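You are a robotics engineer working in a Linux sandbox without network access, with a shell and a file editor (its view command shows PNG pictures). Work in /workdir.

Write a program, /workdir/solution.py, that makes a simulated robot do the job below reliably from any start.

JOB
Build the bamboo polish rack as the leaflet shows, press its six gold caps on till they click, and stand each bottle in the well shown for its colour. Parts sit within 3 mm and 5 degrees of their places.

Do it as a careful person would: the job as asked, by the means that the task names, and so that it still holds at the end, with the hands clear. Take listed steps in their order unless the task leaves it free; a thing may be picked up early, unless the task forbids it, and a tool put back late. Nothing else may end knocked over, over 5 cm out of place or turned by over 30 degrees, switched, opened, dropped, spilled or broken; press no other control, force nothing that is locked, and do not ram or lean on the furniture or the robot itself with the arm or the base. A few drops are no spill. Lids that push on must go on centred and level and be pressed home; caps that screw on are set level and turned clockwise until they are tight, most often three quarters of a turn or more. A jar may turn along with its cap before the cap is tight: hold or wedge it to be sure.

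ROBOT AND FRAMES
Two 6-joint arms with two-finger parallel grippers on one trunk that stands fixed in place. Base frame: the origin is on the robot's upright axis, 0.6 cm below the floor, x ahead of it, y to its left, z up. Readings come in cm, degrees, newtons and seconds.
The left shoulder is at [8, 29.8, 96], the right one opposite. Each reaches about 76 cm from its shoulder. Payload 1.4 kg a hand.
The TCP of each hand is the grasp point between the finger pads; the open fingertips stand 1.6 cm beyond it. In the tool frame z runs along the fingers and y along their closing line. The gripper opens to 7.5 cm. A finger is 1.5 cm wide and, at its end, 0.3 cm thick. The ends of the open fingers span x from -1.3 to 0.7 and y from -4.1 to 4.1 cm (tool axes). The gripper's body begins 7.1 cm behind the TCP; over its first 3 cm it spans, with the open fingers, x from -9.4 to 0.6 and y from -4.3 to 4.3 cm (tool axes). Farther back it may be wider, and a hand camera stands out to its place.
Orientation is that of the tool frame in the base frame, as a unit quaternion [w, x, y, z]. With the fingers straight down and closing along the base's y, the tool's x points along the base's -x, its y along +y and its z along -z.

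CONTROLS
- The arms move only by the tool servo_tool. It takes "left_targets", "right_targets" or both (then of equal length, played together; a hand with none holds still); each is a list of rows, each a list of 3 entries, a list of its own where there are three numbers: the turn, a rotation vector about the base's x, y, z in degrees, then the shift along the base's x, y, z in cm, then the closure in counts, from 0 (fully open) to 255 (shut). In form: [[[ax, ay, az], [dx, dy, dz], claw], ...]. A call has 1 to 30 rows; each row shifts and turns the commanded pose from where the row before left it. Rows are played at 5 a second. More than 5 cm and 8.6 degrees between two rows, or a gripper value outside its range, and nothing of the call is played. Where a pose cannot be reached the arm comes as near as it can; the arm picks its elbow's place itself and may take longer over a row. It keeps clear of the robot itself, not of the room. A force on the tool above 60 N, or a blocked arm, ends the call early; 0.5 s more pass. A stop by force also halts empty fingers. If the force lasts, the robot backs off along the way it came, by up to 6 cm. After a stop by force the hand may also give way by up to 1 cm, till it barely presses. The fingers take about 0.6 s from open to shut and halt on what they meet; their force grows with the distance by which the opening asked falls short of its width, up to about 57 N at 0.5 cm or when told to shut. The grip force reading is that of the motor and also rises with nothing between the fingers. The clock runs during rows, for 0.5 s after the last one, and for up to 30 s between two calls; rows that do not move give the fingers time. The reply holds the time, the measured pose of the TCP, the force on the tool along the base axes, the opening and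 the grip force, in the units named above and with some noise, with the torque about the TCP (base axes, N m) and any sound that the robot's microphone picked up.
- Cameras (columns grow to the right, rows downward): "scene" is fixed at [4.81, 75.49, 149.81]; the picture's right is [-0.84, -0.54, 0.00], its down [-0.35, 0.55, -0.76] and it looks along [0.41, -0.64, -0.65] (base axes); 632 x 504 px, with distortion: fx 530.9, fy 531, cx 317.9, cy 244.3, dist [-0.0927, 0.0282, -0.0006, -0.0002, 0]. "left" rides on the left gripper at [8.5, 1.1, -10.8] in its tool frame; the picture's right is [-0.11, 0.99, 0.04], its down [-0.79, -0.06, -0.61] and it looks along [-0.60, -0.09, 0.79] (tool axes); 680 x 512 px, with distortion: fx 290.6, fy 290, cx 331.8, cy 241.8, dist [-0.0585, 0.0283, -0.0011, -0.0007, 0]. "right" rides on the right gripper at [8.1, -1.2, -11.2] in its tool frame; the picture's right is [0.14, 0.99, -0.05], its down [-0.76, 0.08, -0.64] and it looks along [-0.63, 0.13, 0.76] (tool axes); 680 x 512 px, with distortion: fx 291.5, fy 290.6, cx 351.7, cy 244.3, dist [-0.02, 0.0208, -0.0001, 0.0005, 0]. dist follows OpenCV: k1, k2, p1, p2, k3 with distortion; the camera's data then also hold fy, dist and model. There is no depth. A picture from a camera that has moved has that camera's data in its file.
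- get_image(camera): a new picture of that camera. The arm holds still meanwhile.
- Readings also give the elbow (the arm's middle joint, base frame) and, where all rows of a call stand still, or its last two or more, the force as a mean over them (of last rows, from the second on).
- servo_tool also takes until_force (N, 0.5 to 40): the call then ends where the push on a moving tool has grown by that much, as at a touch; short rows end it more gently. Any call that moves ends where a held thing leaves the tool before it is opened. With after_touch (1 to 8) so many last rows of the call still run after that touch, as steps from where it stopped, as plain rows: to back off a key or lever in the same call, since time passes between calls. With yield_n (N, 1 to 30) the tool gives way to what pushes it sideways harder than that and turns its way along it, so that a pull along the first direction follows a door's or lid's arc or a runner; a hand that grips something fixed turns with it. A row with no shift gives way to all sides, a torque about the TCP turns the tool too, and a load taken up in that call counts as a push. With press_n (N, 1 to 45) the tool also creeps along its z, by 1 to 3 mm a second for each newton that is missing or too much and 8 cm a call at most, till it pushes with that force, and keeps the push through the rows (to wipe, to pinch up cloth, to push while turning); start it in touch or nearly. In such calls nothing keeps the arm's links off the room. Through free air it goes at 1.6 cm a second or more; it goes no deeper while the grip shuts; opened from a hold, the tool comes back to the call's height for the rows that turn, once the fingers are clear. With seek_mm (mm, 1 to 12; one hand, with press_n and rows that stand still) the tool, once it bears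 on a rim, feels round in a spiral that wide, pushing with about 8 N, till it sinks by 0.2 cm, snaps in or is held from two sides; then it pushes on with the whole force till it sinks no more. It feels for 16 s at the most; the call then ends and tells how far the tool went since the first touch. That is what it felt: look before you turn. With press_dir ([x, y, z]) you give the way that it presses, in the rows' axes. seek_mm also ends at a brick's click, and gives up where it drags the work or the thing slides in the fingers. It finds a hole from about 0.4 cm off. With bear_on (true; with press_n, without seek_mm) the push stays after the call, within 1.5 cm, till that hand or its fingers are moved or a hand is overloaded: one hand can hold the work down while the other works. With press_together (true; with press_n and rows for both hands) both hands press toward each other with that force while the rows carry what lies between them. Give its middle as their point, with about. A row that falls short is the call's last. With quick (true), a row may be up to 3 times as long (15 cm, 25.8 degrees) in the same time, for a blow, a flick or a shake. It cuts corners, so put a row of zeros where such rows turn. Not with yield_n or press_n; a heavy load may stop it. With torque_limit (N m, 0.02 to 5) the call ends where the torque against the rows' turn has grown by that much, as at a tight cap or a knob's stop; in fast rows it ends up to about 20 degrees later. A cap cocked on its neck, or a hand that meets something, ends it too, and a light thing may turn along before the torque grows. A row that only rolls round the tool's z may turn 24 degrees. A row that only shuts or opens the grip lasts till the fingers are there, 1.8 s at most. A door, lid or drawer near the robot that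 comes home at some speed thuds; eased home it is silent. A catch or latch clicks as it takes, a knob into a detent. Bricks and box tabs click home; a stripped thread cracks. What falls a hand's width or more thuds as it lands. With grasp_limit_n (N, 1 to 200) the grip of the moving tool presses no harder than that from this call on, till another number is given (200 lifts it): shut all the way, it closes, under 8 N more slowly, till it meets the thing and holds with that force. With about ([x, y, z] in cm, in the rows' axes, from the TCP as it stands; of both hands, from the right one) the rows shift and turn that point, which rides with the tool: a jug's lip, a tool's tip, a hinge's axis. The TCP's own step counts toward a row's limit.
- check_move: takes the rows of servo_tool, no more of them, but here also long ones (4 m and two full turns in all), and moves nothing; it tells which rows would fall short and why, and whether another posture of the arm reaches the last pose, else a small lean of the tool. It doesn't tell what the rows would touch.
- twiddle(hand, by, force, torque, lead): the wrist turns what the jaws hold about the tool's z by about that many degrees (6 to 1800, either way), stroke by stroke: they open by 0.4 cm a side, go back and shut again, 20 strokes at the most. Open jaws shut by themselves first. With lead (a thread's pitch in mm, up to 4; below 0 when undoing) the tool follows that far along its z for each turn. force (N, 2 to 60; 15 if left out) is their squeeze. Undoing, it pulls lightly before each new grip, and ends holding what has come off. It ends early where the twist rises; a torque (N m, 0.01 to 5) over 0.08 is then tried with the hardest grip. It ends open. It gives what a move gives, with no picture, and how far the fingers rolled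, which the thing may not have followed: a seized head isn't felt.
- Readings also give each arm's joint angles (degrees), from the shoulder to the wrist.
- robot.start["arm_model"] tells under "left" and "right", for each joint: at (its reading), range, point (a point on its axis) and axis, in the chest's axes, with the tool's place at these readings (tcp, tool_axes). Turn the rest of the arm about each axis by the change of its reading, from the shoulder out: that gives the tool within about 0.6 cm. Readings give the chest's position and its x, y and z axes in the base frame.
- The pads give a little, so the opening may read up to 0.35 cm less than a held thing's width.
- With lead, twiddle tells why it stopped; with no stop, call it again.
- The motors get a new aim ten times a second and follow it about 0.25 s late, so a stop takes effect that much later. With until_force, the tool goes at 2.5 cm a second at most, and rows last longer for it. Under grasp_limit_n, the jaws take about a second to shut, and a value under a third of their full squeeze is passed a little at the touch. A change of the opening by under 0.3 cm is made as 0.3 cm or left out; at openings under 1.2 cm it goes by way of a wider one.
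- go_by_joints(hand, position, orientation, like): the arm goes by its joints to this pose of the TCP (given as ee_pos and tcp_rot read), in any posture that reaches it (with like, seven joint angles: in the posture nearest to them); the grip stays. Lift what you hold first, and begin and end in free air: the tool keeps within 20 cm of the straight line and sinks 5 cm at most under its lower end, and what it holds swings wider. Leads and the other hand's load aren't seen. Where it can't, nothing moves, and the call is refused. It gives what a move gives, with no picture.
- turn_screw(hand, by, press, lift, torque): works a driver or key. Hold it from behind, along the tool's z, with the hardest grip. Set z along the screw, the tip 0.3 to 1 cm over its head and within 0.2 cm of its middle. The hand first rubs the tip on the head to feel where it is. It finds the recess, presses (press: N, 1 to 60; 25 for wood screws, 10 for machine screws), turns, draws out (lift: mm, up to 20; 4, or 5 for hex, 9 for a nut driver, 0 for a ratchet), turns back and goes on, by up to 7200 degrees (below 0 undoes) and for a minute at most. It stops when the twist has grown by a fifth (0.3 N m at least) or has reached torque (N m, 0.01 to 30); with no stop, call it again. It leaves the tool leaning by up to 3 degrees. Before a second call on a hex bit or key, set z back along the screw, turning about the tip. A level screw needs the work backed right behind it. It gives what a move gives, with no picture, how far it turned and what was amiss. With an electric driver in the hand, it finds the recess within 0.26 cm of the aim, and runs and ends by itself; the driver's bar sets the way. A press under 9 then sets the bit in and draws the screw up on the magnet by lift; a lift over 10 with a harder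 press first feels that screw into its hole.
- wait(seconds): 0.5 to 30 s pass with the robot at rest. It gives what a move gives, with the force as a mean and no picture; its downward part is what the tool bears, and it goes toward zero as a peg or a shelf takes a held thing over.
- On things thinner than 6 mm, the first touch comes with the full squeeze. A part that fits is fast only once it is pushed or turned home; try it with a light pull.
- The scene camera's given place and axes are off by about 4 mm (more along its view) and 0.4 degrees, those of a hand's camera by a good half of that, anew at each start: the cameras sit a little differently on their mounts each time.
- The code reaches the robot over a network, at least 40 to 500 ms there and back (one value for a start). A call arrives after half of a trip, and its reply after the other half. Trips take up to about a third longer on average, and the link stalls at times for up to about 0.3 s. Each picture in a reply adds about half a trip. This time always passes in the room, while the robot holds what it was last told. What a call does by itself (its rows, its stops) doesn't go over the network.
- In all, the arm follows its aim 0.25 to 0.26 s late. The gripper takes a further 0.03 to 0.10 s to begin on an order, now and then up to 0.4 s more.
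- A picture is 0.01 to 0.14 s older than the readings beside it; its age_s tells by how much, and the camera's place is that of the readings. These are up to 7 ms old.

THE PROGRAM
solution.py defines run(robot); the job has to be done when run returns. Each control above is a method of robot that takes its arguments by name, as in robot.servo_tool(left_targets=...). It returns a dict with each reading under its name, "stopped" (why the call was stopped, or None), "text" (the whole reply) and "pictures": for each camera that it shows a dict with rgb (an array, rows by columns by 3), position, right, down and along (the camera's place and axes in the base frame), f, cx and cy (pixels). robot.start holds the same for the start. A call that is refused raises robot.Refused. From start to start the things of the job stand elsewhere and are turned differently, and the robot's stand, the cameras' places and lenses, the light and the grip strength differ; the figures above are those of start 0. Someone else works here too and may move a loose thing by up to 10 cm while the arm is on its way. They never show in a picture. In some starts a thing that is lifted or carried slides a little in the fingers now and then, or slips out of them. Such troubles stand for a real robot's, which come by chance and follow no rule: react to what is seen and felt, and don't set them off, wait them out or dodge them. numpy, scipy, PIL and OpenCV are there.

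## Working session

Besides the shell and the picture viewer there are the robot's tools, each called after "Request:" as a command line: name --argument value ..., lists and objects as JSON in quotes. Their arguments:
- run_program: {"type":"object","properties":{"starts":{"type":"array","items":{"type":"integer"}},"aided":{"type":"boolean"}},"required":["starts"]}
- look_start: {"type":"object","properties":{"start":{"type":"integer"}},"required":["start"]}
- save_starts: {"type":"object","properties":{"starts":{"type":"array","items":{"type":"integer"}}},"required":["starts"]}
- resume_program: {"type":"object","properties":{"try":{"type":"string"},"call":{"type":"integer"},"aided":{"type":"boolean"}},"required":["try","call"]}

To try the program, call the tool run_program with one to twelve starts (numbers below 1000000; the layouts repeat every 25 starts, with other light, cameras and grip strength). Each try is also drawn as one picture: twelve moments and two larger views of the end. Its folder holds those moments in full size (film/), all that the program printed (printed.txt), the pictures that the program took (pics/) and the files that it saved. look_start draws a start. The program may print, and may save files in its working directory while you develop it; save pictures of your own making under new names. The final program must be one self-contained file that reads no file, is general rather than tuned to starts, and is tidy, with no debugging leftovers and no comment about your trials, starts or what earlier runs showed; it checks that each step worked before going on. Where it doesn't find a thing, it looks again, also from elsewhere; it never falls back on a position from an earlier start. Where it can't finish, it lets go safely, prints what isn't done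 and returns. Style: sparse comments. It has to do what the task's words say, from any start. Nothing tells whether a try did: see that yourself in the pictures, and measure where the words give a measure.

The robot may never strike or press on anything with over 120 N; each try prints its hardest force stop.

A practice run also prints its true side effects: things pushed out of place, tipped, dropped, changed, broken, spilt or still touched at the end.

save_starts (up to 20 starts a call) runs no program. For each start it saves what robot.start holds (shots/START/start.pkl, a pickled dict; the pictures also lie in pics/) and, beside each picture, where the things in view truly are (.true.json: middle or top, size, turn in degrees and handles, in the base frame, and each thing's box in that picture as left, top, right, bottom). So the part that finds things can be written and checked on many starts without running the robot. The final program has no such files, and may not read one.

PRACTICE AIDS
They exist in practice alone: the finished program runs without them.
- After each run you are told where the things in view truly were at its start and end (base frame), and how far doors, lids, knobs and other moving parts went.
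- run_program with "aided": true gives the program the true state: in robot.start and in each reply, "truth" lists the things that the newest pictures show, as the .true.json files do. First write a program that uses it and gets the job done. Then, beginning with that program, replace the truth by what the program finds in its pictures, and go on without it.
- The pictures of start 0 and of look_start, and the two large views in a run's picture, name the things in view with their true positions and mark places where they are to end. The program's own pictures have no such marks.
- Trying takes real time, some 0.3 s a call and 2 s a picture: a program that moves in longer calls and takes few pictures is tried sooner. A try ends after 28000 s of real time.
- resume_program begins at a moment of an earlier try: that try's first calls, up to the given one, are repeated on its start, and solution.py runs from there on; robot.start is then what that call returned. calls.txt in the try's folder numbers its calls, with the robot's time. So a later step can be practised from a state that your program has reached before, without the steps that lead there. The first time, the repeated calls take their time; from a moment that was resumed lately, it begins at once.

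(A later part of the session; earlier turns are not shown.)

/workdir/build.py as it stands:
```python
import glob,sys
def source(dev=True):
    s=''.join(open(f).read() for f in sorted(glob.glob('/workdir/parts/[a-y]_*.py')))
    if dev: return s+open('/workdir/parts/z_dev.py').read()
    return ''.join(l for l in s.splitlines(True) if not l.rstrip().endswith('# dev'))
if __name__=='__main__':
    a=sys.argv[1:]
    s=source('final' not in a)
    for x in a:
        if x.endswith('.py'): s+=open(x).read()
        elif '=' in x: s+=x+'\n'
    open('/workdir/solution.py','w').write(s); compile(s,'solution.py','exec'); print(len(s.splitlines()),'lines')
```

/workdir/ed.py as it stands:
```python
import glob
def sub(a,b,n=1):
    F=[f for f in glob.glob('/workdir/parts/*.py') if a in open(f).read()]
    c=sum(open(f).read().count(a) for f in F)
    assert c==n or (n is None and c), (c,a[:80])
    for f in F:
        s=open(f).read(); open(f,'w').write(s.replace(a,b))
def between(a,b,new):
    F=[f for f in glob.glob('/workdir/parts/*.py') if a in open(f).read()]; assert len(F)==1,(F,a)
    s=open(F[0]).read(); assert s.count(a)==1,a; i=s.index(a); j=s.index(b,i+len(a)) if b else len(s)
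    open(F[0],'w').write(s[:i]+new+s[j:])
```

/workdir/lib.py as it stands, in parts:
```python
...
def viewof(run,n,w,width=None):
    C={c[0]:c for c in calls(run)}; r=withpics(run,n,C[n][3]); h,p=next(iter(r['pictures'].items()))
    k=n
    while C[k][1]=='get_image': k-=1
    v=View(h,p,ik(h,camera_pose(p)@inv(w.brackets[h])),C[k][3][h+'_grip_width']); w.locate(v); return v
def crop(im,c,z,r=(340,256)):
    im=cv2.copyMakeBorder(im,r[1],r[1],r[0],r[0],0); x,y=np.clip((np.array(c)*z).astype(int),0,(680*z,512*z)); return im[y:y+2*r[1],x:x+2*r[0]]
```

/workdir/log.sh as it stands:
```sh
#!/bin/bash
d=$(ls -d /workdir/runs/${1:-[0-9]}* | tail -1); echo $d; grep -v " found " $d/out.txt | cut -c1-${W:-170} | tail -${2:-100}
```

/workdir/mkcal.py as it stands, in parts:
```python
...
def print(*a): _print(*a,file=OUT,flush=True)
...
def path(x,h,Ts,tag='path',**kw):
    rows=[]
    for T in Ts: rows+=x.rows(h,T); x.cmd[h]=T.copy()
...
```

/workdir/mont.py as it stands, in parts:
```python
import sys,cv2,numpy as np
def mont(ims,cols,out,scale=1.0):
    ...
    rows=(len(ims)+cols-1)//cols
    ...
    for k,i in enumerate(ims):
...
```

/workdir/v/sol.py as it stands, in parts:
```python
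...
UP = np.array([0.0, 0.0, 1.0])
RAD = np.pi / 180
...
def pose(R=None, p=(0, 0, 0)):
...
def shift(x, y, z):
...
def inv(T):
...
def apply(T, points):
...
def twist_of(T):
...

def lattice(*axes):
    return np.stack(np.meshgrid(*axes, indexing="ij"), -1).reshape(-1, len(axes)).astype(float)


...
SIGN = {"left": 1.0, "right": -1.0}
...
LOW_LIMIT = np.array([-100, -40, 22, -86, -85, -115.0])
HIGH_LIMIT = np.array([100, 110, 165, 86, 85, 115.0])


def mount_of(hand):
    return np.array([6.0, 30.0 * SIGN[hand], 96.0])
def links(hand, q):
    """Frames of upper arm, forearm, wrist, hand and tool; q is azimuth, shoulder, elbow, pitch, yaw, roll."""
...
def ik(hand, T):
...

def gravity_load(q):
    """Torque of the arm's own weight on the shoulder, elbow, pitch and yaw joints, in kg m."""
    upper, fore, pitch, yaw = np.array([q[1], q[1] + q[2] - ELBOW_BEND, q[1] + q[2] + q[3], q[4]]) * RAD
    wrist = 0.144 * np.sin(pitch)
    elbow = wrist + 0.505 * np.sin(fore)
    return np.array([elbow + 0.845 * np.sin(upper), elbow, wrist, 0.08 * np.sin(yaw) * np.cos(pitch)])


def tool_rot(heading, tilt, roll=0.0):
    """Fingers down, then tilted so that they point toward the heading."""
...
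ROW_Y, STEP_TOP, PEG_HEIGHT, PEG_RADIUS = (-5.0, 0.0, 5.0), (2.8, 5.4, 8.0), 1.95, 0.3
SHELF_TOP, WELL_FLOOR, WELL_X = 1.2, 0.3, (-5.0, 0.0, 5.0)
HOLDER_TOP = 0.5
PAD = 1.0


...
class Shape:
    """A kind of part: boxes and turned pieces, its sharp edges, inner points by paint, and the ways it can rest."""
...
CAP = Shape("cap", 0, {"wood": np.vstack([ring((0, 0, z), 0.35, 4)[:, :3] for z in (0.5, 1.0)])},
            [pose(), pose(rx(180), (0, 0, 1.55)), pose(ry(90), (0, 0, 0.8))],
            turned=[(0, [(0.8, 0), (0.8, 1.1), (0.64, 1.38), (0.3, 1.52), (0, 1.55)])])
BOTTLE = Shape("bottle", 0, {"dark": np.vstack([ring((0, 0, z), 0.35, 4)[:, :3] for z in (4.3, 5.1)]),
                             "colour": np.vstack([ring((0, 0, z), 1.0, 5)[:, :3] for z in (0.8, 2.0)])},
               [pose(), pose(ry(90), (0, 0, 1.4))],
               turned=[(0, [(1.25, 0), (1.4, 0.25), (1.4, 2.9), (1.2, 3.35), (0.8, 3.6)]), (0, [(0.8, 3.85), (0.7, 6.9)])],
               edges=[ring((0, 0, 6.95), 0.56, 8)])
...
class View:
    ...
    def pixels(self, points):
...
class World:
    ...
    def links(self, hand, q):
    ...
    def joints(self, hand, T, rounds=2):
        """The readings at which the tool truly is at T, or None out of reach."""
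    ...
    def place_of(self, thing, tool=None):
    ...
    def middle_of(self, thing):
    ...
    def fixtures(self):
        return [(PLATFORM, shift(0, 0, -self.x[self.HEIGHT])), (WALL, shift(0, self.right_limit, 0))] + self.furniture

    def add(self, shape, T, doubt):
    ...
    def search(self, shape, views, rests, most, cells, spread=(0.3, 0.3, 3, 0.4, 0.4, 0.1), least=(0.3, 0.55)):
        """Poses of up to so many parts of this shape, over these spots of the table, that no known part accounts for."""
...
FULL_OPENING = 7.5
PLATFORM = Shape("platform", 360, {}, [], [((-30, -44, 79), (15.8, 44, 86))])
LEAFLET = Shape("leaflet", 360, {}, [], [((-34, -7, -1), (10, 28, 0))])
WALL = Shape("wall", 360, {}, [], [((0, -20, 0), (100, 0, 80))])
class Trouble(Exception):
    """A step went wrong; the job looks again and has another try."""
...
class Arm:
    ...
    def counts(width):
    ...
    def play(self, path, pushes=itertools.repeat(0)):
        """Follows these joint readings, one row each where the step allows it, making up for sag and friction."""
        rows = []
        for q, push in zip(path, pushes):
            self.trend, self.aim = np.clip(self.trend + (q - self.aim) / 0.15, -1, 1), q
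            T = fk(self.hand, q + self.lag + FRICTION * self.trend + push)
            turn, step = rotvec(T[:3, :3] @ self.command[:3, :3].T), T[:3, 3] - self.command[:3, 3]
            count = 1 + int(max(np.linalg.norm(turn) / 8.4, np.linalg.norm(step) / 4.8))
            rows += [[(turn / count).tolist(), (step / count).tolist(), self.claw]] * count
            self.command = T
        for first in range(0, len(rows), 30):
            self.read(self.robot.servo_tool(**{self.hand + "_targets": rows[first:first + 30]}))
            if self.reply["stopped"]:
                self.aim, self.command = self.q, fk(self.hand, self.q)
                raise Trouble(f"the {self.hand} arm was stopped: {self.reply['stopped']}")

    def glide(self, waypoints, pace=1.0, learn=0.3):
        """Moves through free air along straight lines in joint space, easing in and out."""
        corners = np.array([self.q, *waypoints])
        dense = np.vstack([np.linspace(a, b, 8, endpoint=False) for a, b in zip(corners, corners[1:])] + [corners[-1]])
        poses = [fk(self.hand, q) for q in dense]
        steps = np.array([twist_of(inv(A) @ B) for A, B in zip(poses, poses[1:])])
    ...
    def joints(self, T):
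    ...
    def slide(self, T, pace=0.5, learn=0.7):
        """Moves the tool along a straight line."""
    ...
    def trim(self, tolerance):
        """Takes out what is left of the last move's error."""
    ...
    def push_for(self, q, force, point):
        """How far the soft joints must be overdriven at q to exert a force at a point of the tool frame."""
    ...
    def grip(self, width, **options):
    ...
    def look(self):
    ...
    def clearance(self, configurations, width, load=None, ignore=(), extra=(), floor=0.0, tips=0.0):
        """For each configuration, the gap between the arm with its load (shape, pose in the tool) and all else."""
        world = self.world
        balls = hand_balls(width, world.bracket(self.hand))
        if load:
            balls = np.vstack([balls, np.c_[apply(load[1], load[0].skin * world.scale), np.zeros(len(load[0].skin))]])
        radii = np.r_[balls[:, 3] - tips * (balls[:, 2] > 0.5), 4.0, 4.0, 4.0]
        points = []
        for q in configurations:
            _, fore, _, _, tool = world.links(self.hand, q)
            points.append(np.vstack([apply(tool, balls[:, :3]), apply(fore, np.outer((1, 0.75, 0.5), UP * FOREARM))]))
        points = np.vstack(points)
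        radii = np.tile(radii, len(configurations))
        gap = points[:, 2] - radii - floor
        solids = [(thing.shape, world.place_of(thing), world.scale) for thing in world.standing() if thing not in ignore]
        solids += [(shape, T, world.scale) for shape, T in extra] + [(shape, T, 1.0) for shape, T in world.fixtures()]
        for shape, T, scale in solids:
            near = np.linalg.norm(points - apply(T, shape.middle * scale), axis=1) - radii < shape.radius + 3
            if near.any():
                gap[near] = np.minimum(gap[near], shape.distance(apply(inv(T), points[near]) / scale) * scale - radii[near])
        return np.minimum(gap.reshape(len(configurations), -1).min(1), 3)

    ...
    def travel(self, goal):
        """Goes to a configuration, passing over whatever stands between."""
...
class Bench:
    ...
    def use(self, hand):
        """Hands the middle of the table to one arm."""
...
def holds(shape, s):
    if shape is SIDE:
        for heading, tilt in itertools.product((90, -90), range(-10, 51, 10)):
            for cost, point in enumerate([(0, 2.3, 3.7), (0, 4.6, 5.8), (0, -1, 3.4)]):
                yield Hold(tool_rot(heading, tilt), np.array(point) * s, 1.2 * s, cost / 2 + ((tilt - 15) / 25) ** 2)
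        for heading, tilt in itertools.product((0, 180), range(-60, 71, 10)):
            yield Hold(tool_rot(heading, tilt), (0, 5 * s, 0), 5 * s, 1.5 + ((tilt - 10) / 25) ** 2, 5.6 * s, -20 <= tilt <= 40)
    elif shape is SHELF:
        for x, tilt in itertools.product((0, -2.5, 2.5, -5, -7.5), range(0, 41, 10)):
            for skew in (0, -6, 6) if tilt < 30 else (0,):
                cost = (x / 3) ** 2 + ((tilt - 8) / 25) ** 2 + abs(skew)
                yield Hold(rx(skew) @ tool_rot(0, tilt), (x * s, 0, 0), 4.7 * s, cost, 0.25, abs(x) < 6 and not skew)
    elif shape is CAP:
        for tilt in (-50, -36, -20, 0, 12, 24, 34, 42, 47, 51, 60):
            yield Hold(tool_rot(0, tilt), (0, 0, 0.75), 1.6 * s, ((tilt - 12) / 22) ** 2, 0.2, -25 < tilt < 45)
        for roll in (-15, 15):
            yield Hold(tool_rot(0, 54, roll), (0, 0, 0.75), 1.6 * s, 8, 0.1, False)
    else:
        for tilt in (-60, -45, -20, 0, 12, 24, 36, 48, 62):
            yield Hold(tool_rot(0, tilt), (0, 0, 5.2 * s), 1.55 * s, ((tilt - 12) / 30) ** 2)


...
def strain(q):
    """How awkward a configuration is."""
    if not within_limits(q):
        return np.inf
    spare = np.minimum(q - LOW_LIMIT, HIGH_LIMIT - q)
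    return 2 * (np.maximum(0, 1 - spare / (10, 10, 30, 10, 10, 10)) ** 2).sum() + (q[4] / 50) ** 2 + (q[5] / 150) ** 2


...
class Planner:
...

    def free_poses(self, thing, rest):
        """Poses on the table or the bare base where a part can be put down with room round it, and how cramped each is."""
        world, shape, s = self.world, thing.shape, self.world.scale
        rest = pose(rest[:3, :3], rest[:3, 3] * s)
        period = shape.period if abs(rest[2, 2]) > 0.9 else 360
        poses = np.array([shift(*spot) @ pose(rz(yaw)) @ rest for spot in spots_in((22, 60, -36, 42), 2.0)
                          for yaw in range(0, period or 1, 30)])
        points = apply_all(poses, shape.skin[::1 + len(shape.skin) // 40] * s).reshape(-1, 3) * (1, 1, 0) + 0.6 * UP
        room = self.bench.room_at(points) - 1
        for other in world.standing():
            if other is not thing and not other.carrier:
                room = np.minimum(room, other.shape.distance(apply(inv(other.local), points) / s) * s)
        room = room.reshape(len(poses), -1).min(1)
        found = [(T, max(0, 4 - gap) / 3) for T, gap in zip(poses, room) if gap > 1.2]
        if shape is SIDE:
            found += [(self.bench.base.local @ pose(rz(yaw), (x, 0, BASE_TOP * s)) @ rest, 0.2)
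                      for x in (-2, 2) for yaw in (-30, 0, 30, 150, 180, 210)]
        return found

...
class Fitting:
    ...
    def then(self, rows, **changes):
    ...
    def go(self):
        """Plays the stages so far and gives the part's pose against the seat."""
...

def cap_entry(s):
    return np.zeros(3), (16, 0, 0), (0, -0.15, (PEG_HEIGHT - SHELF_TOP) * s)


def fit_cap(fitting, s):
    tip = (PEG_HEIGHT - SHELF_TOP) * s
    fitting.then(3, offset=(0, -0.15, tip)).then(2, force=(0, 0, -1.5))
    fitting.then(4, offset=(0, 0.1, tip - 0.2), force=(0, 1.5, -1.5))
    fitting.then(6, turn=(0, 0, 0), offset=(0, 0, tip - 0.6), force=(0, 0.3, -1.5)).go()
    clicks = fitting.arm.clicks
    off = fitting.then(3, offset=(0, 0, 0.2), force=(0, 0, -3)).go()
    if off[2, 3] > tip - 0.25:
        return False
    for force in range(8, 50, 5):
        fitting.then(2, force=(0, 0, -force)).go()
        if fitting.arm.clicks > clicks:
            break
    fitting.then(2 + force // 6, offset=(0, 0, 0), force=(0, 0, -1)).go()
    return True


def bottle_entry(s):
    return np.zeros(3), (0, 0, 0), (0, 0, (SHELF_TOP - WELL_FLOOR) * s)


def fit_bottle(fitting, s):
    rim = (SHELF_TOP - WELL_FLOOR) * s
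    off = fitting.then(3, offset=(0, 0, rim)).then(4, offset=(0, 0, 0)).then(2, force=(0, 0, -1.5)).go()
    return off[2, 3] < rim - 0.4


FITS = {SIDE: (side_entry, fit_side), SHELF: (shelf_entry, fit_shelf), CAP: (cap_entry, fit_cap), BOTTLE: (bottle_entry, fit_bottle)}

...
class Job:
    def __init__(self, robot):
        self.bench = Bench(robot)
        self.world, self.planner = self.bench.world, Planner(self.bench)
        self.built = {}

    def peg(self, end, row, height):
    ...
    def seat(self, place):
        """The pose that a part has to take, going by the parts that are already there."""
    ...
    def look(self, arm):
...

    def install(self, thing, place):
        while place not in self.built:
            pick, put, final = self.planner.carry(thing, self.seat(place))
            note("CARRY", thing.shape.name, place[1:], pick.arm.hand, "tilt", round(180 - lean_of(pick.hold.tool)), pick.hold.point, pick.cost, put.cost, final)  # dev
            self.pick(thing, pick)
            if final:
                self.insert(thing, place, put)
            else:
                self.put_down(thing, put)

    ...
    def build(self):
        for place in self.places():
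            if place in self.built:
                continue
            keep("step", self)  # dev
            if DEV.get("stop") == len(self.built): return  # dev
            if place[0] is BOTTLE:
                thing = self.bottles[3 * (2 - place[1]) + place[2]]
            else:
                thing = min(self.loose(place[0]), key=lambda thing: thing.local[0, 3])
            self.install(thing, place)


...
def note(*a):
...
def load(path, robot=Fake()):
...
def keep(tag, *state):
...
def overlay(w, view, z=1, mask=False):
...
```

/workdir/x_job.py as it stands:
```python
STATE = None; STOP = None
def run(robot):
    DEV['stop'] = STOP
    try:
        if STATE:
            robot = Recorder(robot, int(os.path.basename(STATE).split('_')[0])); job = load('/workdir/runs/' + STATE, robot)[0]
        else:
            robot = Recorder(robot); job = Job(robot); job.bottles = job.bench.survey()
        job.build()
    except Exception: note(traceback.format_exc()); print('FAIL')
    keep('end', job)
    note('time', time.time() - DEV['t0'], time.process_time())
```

```bash
cd /workdir && cp -r parts v/parts_bak2 && cat > e1.py <<'E'
from ed import *
between('def cap_entry(s):','FITS = {','''def cap_entry(s):
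    return np.zeros(3), (22, 0, 0), (0, -0.25, (PEG_HEIGHT - SHELF_TOP) * s)


def fit_cap(fitting, s):
    """Laid askew on the peg, the cap is drawn back till the tip catches in its bore."""
    tip = (PEG_HEIGHT - SHELF_TOP) * s
    fitting.then(3, offset=(0, -0.25, tip - 0.1)).then(2, force=(0, 0, -1.2))
    fitting.then(5, offset=(0, 0.15, tip - 0.25), force=(0, 1.7, -1.2))
    fitting.then(7, turn=(0, 0, 0), offset=(0, 0, tip - 0.5), force=(0, 0.5, -1.5))
    off = fitting.then(3, offset=(0, 0, 0.1), force=(0, 0, -4)).then(2, force=(0, 0, -1)).go()
    return off[2, 3] < 0.36


def bottle_entry(s):
    return np.array([0, -BOTTLE_RADIUS * s, 0]), (14, 0, 0), (0, 0.45, (SHELF_TOP - WELL_FLOOR) * s)


def fit_bottle(fitting, s):
    """The low edge of the leaning bottle dips into the well and is drawn to its wall."""
    rim = (SHELF_TOP - WELL_FLOOR) * s
    fitting.then(3, offset=(0, 0.45, rim - 0.3)).then(2, force=(0, 0, -1))
    fitting.then(5, offset=(0, -0.1, rim - 0.55), force=(0, -1.2, -1)).go()
    fitting.then(6, turn=(0, 0, 0), offset=(0, 0, 0.15), force=(0, -0.4, -1), at=(0, 0, 0)).go()
    off = fitting.then(3, offset=(0, 0, 0), force=(0, 0, -3)).then(2, force=(0, 0, -1)).go()
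    return off[2, 3] < rim - 0.4


''')
sub('SHELF_TOP, WELL_FLOOR, WELL_X = 1.2, 0.3, (-5.0, 0.0, 5.0)\n','SHELF_TOP, WELL_FLOOR, WELL_X = 1.2, 0.3, (-5.0, 0.0, 5.0)\nCAP_TOP, BOTTLE_RADIUS = 1.55, 1.45\n')
sub('PAD = 1.0\n','PAD, FINGERTIPS = 1.0, np.array([0.05, 0, 1.6])\n')
sub("((tilt - 12) / 22) ** 2, 0.2, -25","((tilt - 12) / 22) ** 2, 0.3, -25")
sub('''def gravity_load(q):''','''def body_gap(q):
    """Room left between the hand and the robot itself, with the margins that the arm's controller keeps."""
    upper, fore, _, _, tool = links("left", q)
    points, radii = apply(tool, BODY_BALLS[:, :3]), BODY_BALLS[:, 3]
    platform = np.hypot(np.maximum(points[:, 0] - 15.8, 0), np.maximum(np.abs(points[:, 2] - 82.1) - 3.1, 0))
    column = distance_to_line(points, mount_of("left") - 12 * UP, mount_of("left") + 0.6 * UP) - 5.6
    return (np.min([platform, column, distance_to_line(points, upper[:3, 3], fore[:3, 3]) - 3], 0) - radii).min()


def gravity_load(q):''')
sub('''HIGH_LIMIT = np.array([100, 110, 165, 86, 85, 115.0])
''','''HIGH_LIMIT = np.array([100, 110, 165, 86, 85, 115.0])
BODY_BALLS = np.array([(x, side * y, z, radius) for side in (-1, 1)
                       for x, y, z, radius in [(0.2, 3.8, 0.5, 1.8), (-3, 2.3, -5.9, 5.9), (8.9, 1.2, -11.8, 1.9)]])
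''')
sub('''def lattice(*axes):''','''def distance_to_line(points, a, b):
    along = np.clip((points - a) @ (b - a) / ((b - a) @ (b - a)), 0, 1)
    return np.linalg.norm(points - a - along[:, None] * (b - a), axis=1)


def lattice(*axes):''')
sub('''    spare = np.minimum(q - LOW_LIMIT, HIGH_LIMIT - q)
    return 2 * (np.maximum(0, 1 - spare / (10, 10, 30, 10, 10, 10)) ** 2).sum() + (q[4] / 50) ** 2 + (q[5] / 150) ** 2''',
'''    spare = np.r_[np.minimum(q - LOW_LIMIT, HIGH_LIMIT - q), body_gap(q) - 1 if q[2] + abs(q[0]) > 120 else 3]
    if spare[-1] < 0:
        return np.inf
    return 2 * (np.maximum(0, 1 - spare / (10, 10, 30, 10, 10, 10, 3)) ** 2).sum() + (q[4] / 50) ** 2 + (q[5] / 150) ** 2''')
sub('''        return np.minimum(gap.reshape(len(configurations), -1).min(1), 3)''',
'''        return np.minimum(gap.reshape(len(configurations), -1).min(1), [min(3, body_gap(q) + 1) for q in configurations])''')
sub('''PLATFORM = Shape("platform", 360, {}, [], [((-30, -44, 79), (15.8, 44, 86))])
''','')
sub('''[(PLATFORM, shift(0, 0, -self.x[self.HEIGHT])), (WALL,''','''[(WALL,''')
sub('''                raise Trouble(f"the {self.hand} arm was stopped: {self.reply['stopped']}")
''','''                raise Trouble(f"the {self.hand} arm was stopped: {self.reply['stopped']}")

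    def overdrive(self):
        """How far the most loaded joint trails its command."""
        asked = ik(self.hand, self.command)
        return np.inf if asked is None else np.abs(asked - self.q).max()
''')
sub('''    def install(self, thing, place):''','''    def press(self, cap):
        """Presses a cap from straight above, ever harder, till it clicks."""
        def fingers(height):
            return pose(R, apply(self.world.place_of(cap), UP * CAP_TOP * self.world.scale) + UP * height - R @ FINGERTIPS)

        def bear(forces):
            arm.play([q] * len(forces), [arm.push_for(q, -1.12 * force * UP, FINGERTIPS) for force in forces])

        hand, R = self.planner.presser(cap)
        arm = self.bench.use(hand)
        arm.claw, arm.width = arm.counts(4), max(arm.width, 4)
        arm.travel(arm.joints(fingers(2)))
        self.look(arm)
        arm.grip(0.5)
        arm.slide(fingers(0.4))
        arm.trim(0.08)
        arm.slide(fingers(0), learn=0)
        q, clicks = arm.aim, arm.clicks
        bear([1, 1, 10, 10])
        for force in (20, 26, 30, 34, 38, 41, 44, 47, 50):
            bear([force] * 2)
            note("  press", force, arm.reply[hand + "_force"], arm.overdrive(), (arm.tool() - fingers(0))[:3, 3])  # dev
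            if arm.clicks > clicks or arm.overdrive() > 14.8 or np.linalg.norm(arm.reply[hand + "_force"]) > 50:
                break
        bear(np.linspace(force, 0, 8))
        arm.slide(fingers(2), learn=0)
        if arm.clicks == clicks:
            raise Trouble("a cap didn't click")
        self.clicked.add(cap)

    def install(self, thing, place):''')
sub('''    def free_poses(self, thing, rest):''','''    def presser(self, cap):
        """The hand with the shorter lever over a cap, and how to turn it."""
        top = apply(self.world.place_of(cap), UP * CAP_TOP * self.world.scale)
        hand = min(SIGN, key=lambda hand: np.linalg.norm((top - mount_of(hand))[:2]))
        arm, offset, options = self.bench.arms[hand], top - mount_of(hand), []
        for roll in range(-105, 106, 15):
            R = tool_rot(np.arctan2(offset[1], offset[0]) / RAD, 0, roll)
            way = [self.world.joints(hand, pose(R, top + UP * height - R @ FINGERTIPS)) for height in (0, 2.5)]
            cost = max(map(strain, way))
            if cost < np.inf and arm.clearance(way, 0.5, ignore=[cap]).min() > 0.5:
                options.append((cost, R))
        if not options:
            raise Trouble("a cap is too far away to be pressed")
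        return hand, min(options, key=lambda option: option[0])[1]

    def free_poses(self, thing, rest):''')
sub('''        self.built = {}
''','''        self.built, self.clicked = {}, set()
''')
sub('''            if place[0] is BOTTLE:
''','''            if place[0] is BOTTLE:
                for cap in [self.built[CAP, row, end] for end in (1, -1) for row in range(3)]:
                    if cap not in self.clicked:
                        self.press(cap)
                keep("step", self)  # dev
''')
E
python3 e1.py && sed -i "s/job = load('\/workdir\/runs\/' + STATE, robot)\[0\]/&; job.clicked = getattr(job, 'clicked', set())/" x_job.py && python3 build.py x_job.py 'STATE="021_start10/state/195_step.pkl"'
```

```text
1927 lines
```

Request:
resume_program --try "021_start10" --call 195 --aided true

```text
start 10: the program ran to its end; ended at 545 s after 131 calls; force stops 0; side effects: none; picture: runs/038_start10/film.png
truly, at the start (base frame, cm): rack base middle [39.8, -3.5, 75.0], turned -100.0 degrees; stepped side middle [44.3, 24.0, 79.4], turned 169.0 degrees; stepped side middle [49.1, 23.1, 79.4], turned 169.0 degrees; bamboo shelf middle [24.2, -31.9, 74.8], turned -90.0 degrees; gel polish bottle middle [29.6, 34.2, 77.5], turned -10.0 degrees; gel polish bottle middle [21.5, 30.4, 77.5], turned 23.0 degrees; gel polish bottle middle [29.3, 39.3, 77.5], turned -132.0 degrees; bamboo shelf middle [31.3, -31.5, 74.8], turned -86.0 degrees; gel polish bottle middle [43.3, 38.1, 77.5], turned -38.0 degrees; gel polish bottle middle [36.5, 39.9, 77.5], turned -50.0 degrees; gel polish bottle middle [24.9, 11.6, 77.5], turned 15.0 degrees; bamboo shelf middle [39.1, -32.5, 74.8], turned -78.0 degrees; gel polish bottle middle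 [21.3, 19.5, 77.5], turned 19.0 degrees; gel polish bottle middle [24.0, 24.6, 77.5], turned 85.0 degrees; gel polish bottle middle [32.2, 15.4, 77.5], turned -63.0 degrees; locking cap middle [51.5, -21.4, 74.9], turned 32.0 degrees
truly, at the end (base frame, cm): rack base middle [39.9, -3.5, 75.0], turned -100.0 degrees; stepped side middle [38.4, -12.3, 79.6], turned -100.0 degrees; stepped side middle [41.5, 5.2, 79.6], turned -100.0 degrees; bamboo shelf middle [35.3, -2.7, 78.1], turned 80.0 degrees; gel polish bottle middle [29.6, 34.2, 77.5], turned -10.0 degrees; gel polish bottle middle [21.5, 30.4, 77.5], turned 23.0 degrees; gel polish bottle middle [29.3, 39.3, 77.5], turned -132.0 degrees; bamboo shelf middle [40.0, -3.5, 80.6], turned 80.0 degrees; gel polish bottle middle [43.3, 38.1, 77.5], turned -38.0 degrees; gel polish bottle middle [36.5, 39.9, 77.5], turned -50.0 degrees; gel polish bottle middle [24.9, 11.6, 77.5], turned 15.0 degrees; bamboo shelf middle [44.7, -4.4, 83.0], turned 80.0 degrees; gel polish bottle middle [21.3, 19.5, 77.5], turned 19.0 degrees; gel polish bottle middle [24.0, 24.6, 77.5], turned 85.0 degrees; gel polish bottle middle [32.2, 15.4, 77.5], turned -63.0 degrees; locking cap middle [41.6, 5.2, 82.0], turned 7.0 degrees
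FAIL
```

```bash
cd /workdir && W=150 ./log.sh 038 200 | grep -v -e trim -e resnap | sed 's/np.float64//g; s/asked.*//'
```

```text
/workdir/runs/038_start10
[195] CARRY cap (2, -1) right tilt 24 [0.   0.   1.09] 0.01 0.13 True
[200]   grip 1.4 1.51 56.2
[202]   fit cap16:0.82
[205]   fit cap16:1.00
[207]   fit cap16:1.00
[211]   at [ 0.28  0.4  -0.14] [-0.12  0.16  0.05] F [-1.2, -1.4, 1.4] 
[214]   seated [ 0.28  0.39  0.01 -0.18  0.07  0.01] 0.92
[214] CARRY cap (2, 1) right tilt 12 [0.   0.   1.01] 0.03 0.08 True
[216]   retrack False ['cap'] 0.8 0.91
[220]   grip 1.36 1.51 55.6
[222]   fit cap15:0.70
[224]   fit cap15:0.80
[226]   fit cap15:0.80
[228]   at [ 0.18 -0.08 -0.07] [-0.04  0.15  0.15] F [1.1, -0.3, 1.7] 
[231]   retrack False ['side'] 0.88 0.9
[231]   seated [ 0.25 -0.03 -0.08 -0.16  0.16  0.16] 0.69
[231] CARRY cap (1, -1) right tilt 12 [0.   0.   1.01] 0.03 0.51 True
[236]   grip 1.35 1.51 56.1
[238]   fit cap14:0.80
[240]   fit cap14:0.90
[242]   fit cap14:1.00
[244]   at [-0.08  0.06 -0.02] [-0.01  0.13  0.09] F [4.1, 3.6, 2.2] 
[247]   retrack False ['cap'] 0.86 0.87
[247]   fit cap16:0.35
[247]   seated [-0.11  0.08 -0.14 -0.01  0.14  0.09] 0.73
[247] CARRY cap (1, 1) right tilt 12 [0.   0.   1.01] 0.04 0.32 True
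[253]   grip 1.4 1.51 55.3
[255]   fit cap18:1.00
[257]   fit cap18:0.73
[259]   fit cap18:0.82
[263]   at [-0.   -0.03 -0.  ] [0.05 0.17 0.12] F [-0.2, -0.2, 0.1] 
[267]   seated [ 0.17 -0.23  0.05 -0.03  0.15  0.1 ] 0.96
[267] CARRY cap (0, -1) right tilt 12 [0.   0.   1.01] 0.04 0.6 True
[272]   grip 1.35 1.51 55.4
[274]   fit cap19:0.75
[277]   retrack False ['cap'] 0.9 0.93
[277]   fit cap19:1.00
[279]   fit cap19:1.00
[284]   at [-0.19  0.05  0.23] [ 0.02 -0.12  0.14] F [-0.9, -1.3, -0.3] 
[287]   seated [-0.3   0.05  0.24 -0.05 -0.11  0.09] 0.73
[287] CARRY cap (0, 1) right tilt 34 [0.   0.   1.13] 0.01 2.31 True
[294]   grip 1.39 1.51 55.8
[296]   fit cap17:1.00
[298]   fit cap17:0.94
[300]   fit cap17:0.94
[303]   at [-0.01 -0.13  0.13] [-0.01  0.05  0.18] F [-1.9, 0.2, 0.5] 
[306]   retrack False ['cap'] 0.84 0.87
[306]   seated [-0.02 -0.11  0.25 -0.04  0.01  0.14] 0.85
[316]   press 20 [-0.1, 0.6, 18.8] 4.43 [ 0.07  0.11 -0.47]
[317]   press 26 [-0.8, -0.2, 24.4] 5.94 [ 0.09  0.1  -0.58]
[318]   press 30 [0.0, 0.4, 28.5] 7.12 [-0.02  0.09 -0.7 ]
[319]   press 34 [-2.1, -1.0, 30.9] 8.17 [-0.09 -0.06 -0.9 ]
[320]   press 38 [-1.8, 0.4, 34.3] 9.09 [-0.22 -0.1  -1.18]
[321]   press 41 [0.4, 2.2, 37.6] 9.78 [-0.2  -0.16 -1.24]
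[322]   press 44 [-1.4, -0.8, 39.7] 10.69 [-0.22 -0.15 -1.31]
[323]   press 47 [-0.2, 1.2, 42.7] 11.43 [-0.24 -0.14 -1.39]
[324]   press 50 [-0.8, 0.6, 45.1] 12.04 [-0.23 -0.16 -1.46]
[326] Traceback (most recent call last):
  File "solution.py", line 1923, in run
    job.build()
    ~~~~~~~~~^^
  File "solution.py", line 1834, in build
    self.press(cap)
    ~~~~~~~~~~^^^^^
  File "solution.py", line 1803, in press
    raise Trouble("a cap didn't click")
<run_path>.Trouble: a cap didn't click

[326] time 259.18 10.48
```

```bash
cd /workdir; ls runs/038_start10/ov | tail -5; tail -22 runs/038_start10/calls.txt | cut -c1-150; cat > t35.py <<'E'
from lib import *
run='runs/038_start10'
job=load(glob.glob(run+'/state/*_end.pkl')[0])[0]; w=job.world
N=sorted(int(os.path.basename(f)[:-4]) for f in glob.glob(run+'/ov/*.jpg'))[-2:]
ims=[]
for n in N:
    v=viewof(run,n,w); c=v.pixels(w.middle_of(job.built[CAP,0,1]))
    ims+= [crop(cv2.resize(v.rgb[...,::-1],None,fx=5,fy=5,interpolation=cv2.INTER_CUBIC),c,5),crop(overlay(w,v,5),c,5)]
mont(ims,2,'v/m.png')
for p,t in job.built.items():
    if p[0] is CAP: print(p[1:],twist_of(inv(job.seat(p))@w.place_of(t)))
print(job.bench.arms['left'].q)
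E
python3 t35.py
```

```text
296.jpg
298.jpg
300.jpg
306.jpg
308.jpg
305 516.9 s servo_tool
306 517.2 s get_image
307 521.1 s servo_tool
308 521.4 s get_image
309 522.8 s servo_tool
310 524.3 s servo_tool
311 525.4 s servo_tool
312 526.5 s servo_tool
313 527.7 s servo_tool
314 529.1 s servo_tool
315 530.6 s servo_tool
316 531.8 s servo_tool
317 532.9 s servo_tool
318 534.0 s servo_tool
319 535.2 s servo_tool
320 536.3 s servo_tool
321 537.4 s servo_tool
322 538.6 s servo_tool
323 539.8 s servo_tool
324 540.9 s servo_tool
325 543.2 s servo_tool
326 544.8 s servo_tool
(2, -1) [ 0.28  0.31 -0.17 -0.15  0.11 -0.01]
(2, 1) [-0.08 -0.34 -0.09 -0.01  0.07  0.25]
(1, -1) [-0.19  0.81 -0.06 -0.02  0.03  0.18]
(1, 1) [ 0.68 -0.16  0.06 -0.02  0.05 -0.02]
(0, -1) [-0.59  0.02  0.28 -0.03 -0.03  0.16]
(0, 1) [-0.03 -0.06  0.27  0.01  0.02  0.19]
[  0.65 -12.54 116.88  75.2   -0.11   0.42]
```

View /workdir/v/m.png

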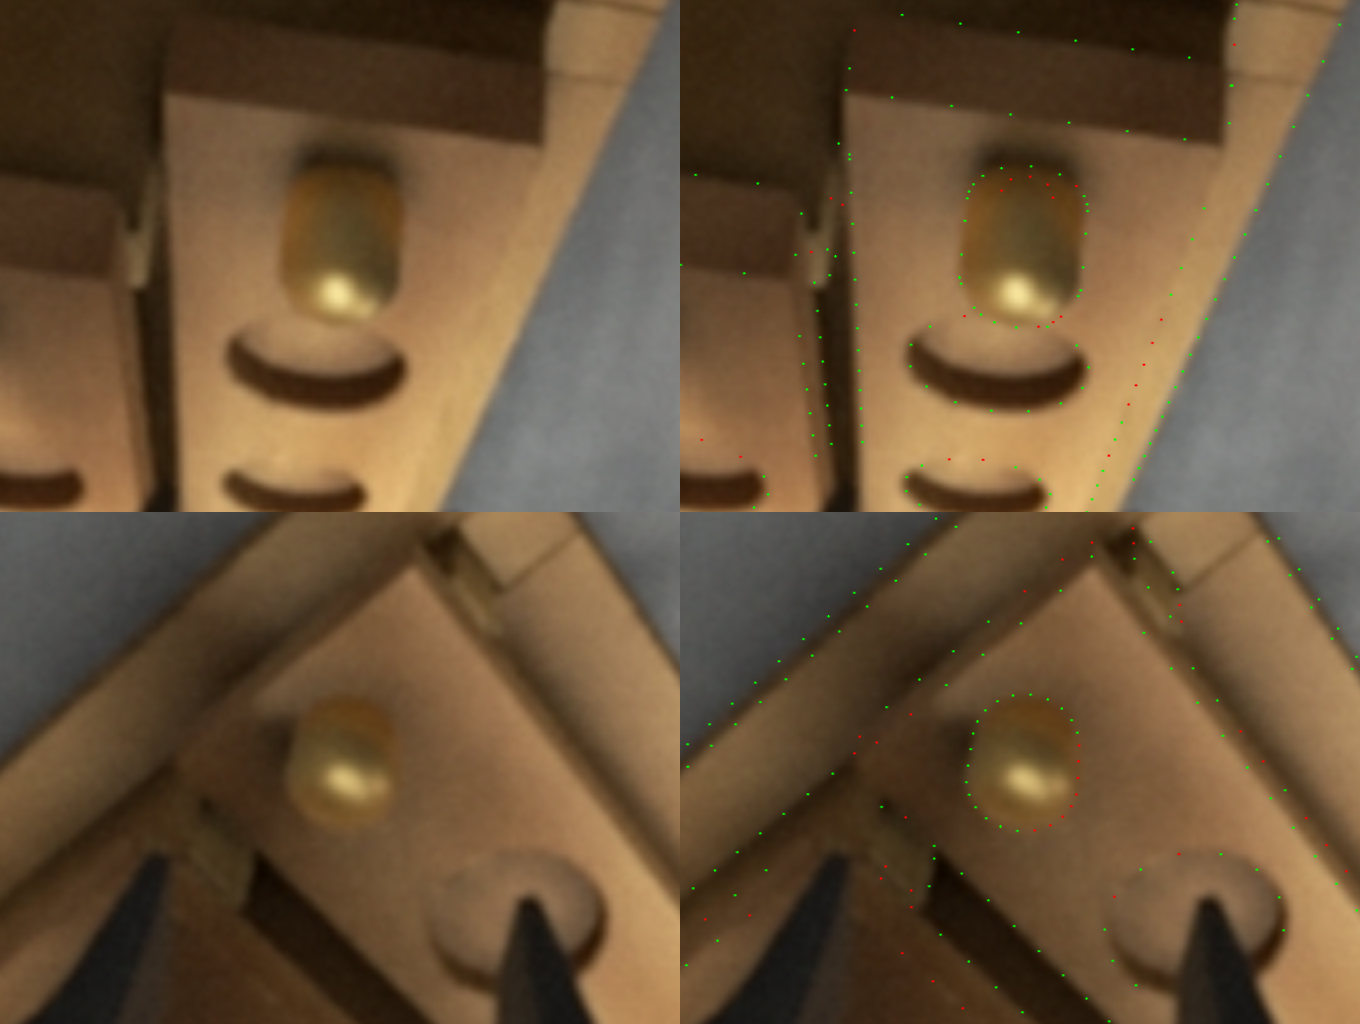

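```bash
cd /workdir && W=150 ./log.sh 035 60 | grep -v -e trim -e resnap -e fit | sed 's/np.float64//g; s/asked.*//'; for r in 027 029 030 031 032; do echo == $r; grep -B1 -A1 -h snap\' runs/${r}_start10/out.txt | grep -v -e '^--' | cut -c1-130 | sed 's/np.float64//g; s/asked.*//' | grep -v TEXT | awk 'NR%2==0'; done; tail -12 runs/036_start10/out.txt | cut -c1-200
```

```text
/workdir/runs/035_start10
[411] [ 56.13  54.99  58.44  59.95  -2.33 -53.17]
[412] 1 [-0.8, -1.7, 0.8] [ 0.02  0.01 -0.01] [ 0.36  0.46 -0.17  0.22 -0.19  0.55] [0, 0, 0]
[413] 8 [-2.2, -2.1, 7.1] [-0.05  0.19 -0.23] [ 0.33  2.48  1.4  -1.01 -1.57  0.61] [0, 1, 0]
[414] 15 [0.7, 1.3, 15.3] [-0.14  0.24 -0.46] [ 0.34  5.17  1.68 -1.39 -3.08  0.49] [0, 0, 0]
[415] 22 [-2.0, -4.3, 21.1] [-0.18  0.29 -0.69] [ 0.35  7.27  3.04 -2.6  -4.7   0.45] [0, 0, 0]
[416] TEXT ['heard: snap']
[416] 26 [-1.4, -0.5, 26.1] [-0.3   0.36 -0.97] [ 0.27  8.59  3.27 -2.8  -5.45  0.65] [0, 1, 1]
[425] [29.16 31.84 94.17 48.12 -2.01  0.85]
[426] 1 [0.3, -0.1, 3.0] [ 0.09  0.02 -0.01] [ 0.23  0.59 -0.22  0.52  0.11  0.35] [0, 0, 0]
[427] 8 [-1.6, -0.9, 8.3] [ 0.07  0.02 -0.16] [ 0.16  1.96  1.15 -1.7   0.11  0.27] [0, 0, 0]
[428] 15 [-0.1, 1.2, 13.9] [ 0.1  -0.02 -0.32] [ 0.21  3.63  2.09 -3.44  0.15  0.3 ] [0, 1, 0]
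[429] 22 [-2.3, -0.6, 21.1] [ 0.11 -0.03 -0.5 ] [ 0.19  5.27  3.02 -5.15  0.18  0.36] [0, 1, 0]
[430] 26 [-0.9, 0.0, 25.2] [ 0.13 -0.11 -0.65] [ 0.15  6.15  3.49 -6.09 -0.07  0.44] [0, 1, 0]
[431] 30 [-1.4, -0.1, 28.4] [ 0.06 -0.18 -0.78] [ 0.3   6.99  4.07 -7.29  0.22  0.46] [0, 1, 0]
[432] 34 [-0.3, -0.3, 31.4] [-0.12 -0.25 -1.16] [ 0.25  7.72  4.17 -7.96  0.28  0.52] [0, 1, 0]
[433] 38 [0.8, -0.4, 35.1] [-0.14 -0.23 -1.34] [ 0.23  8.64  4.53 -8.73  0.36  0.37] [0, 1, 0]
[434] 42 [0.1, 1.6, 40.3] [-0.11 -0.2  -1.45] [ 0.22  9.61  5.01 -9.57  0.41  0.34] [0, 0, 0]
[435] 46 [-1.9, -0.4, 42.0] [-0.12 -0.28 -1.52] [  0.36  10.69   5.38 -10.48   0.63   0.68] [0, 0, 0]
[436] 50 [-1.0, -1.3, 47.7] [-0.11 -0.24 -1.63] [  0.22  11.65   5.89 -11.38   0.44   0.42] [0, 0, 0]
[449] [-35.96  54.27  51.3   77.6    2.88  86.04]
[450] 1 [1.5, -1.0, 3.3] [0.05 0.03 0.19] [-0.04  1.33 -0.27  0.01  0.61  0.17] [0, 0, 0]
[451] 8 [4.9, -3.4, 10.4] [-0.03 -0.    0.08] [-0.03  4.57 -0.27  0.92  2.45  0.1 ] [0, 0, 0]
[452] 15 [-0.8, 0.2, 16.7] [-0.12 -0.09 -0.04] [ 0.04  6.59  1.94  0.05  4.27 -0.08] [0, 0, 0]
[453] 22 [0.4, 0.0, 24.5] [-0.26 -0.01 -0.33] [ 0.04  8.9   3.25 -0.23  6.23  0.03] [0, 0, 0]
[454] 26 [-1.3, 1.8, 28.0] [-0.37  0.04 -0.83] [ 0.03  9.67  4.22 -0.45  7.29  0.07] [0, 0, 0]
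[455] 30 [-1.5, 1.1, 32.6] [-0.37 -0.   -0.94] [-0.07 11.    5.14 -0.55  8.07 -0.04] [0, 0, 0]
[456] 34 [1.1, 0.5, 35.9] [-0.41 -0.06 -1.  ] [-0.02 12.66  5.5  -0.26  9.15 -0.03] [0, 0, 0]
[457] TEXT ['heard: snap']
[457] 38 [0.7, -0.1, 41.9] [-0.51  0.11 -1.08] [-0.11 14.16  6.05 -0.49 10.33 -0.06] [0, 0, 0]
== 027
[301]   at [-0.48 -0.18  0.4 ] [-0.04 -0.19 -0.71] F [-1.6, -2.1, 21.9] 
== 029
== 030
== 031
[267]   at [-1.1  -0.79  0.14] [ 0.33 -0.43 -1.23] F [-0.2, 3.4, 29.7] 
== 032
[213]   at [-0.99 -0.48  0.1 ] [ 0.1  -0.2  -0.89] F [1.0, 0.8, 25.8] 
[235]   at [-1.53 -0.8  -0.02] [ 0.27 -0.59 -1.14] F [1.6, 1.8, 21.3] 
[258]   at [-0.29 -0.01  0.08] [-0.12 -0.04 -0.49] F [-0.4, -0.8, 20.9] 
[283]   at [-0.76 -1.57  0.31] [ 0.39 -0.24 -1.51] F [1.4, 2.7, 30.1] 
[426]   trim [0.03 0.12 0.11]
[428] (1, 1) (0, 0.25, 0) 0 0.42 [-0.01 -0.08  0.21]
[429] touch [0.08 0.06 0.02]
[435] TEXT ['heard: snap']
[435] 38 [-1.7, -2.1, 34.4] [-0.18 -0.01 -1.35] 0.41 [0, 0, 0]
[442]   retrack True ['base', 'shelf', 'shelf', 'shelf', 'cap', 'cap', 'cap'] 0.23 0.92
[444]   trim [ 0.12  0.01 -0.22]
[445]   trim [ 0.12 -0.02 -0.08]
[446]   trim [0.05 0.03 0.01]
[447] (2, -1) (0, 0, 0) 6 0.52 [-0.01  0.1   0.03]
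[448] touch [ 0.   -0.03  0.13]
[454] 38 [-2.7, 1.4, 40.1] [-0.35  0.53 -1.11] 0.52 [0, 1, 1]
```

```bash
cd /workdir && for r in 022 023 024 025 026 027 029 030 031 032 033 034; do echo == $r; grep -e CARRY -e 'fit cap' -e "snap'" -e '  at ' runs/${r}_start10/out.txt | python3 -c "
import sys,re
cur=None;cap=None;mx=0;snap=False;out=[]
def flush():
    if cur: print('  ',cur,cap,'max',mx,'snap at',snap)
nxt=False
for l in sys.stdin:
    if 'CARRY' in l: flush(); cur=' '.join(l.split()[2:8]); cap=None; mx=0; snap=False
    elif 'fit cap' in l and not cap: cap=l.split()[2]
    elif 'snap' in l: nxt=True
    elif ' F ' in l:
        f=float(re.search(r'F \[.*?,.*?,(.*?)\]',l).group(1)); mx=max(mx,f)
        if nxt: snap=f; nxt=False
flush()"; done
```

```text
== 022
== 023
== 024
== 025
== 026
   cap (2, -1) right tilt 24 cap16:0.92 max 23.8 snap at False
   cap (1, -1) right tilt 12 cap14:0.18 max 23.9 snap at 23.9
   cap (1, 1) right tilt 12 cap18:0.80 max 21.5 snap at False
   cap (0, -1) right tilt 12 cap19:0.80 max 23.8 snap at False
   cap (0, 1) right tilt 34 cap17:1.00 max 2.2 snap at False
== 027
   cap (2, -1) right tilt 24 cap16:0.92 max 22.2 snap at False
   cap (1, -1) right tilt 12 cap15:0.80 max 21.9 snap at 21.9
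   cap (1, 1) right tilt 12 cap18:0.50 max 22.3 snap at False
   cap (0, -1) right tilt 12 cap19:0.80 max 24.0 snap at False
== 029
== 030
== 031
== 032
== 033
== 034
```

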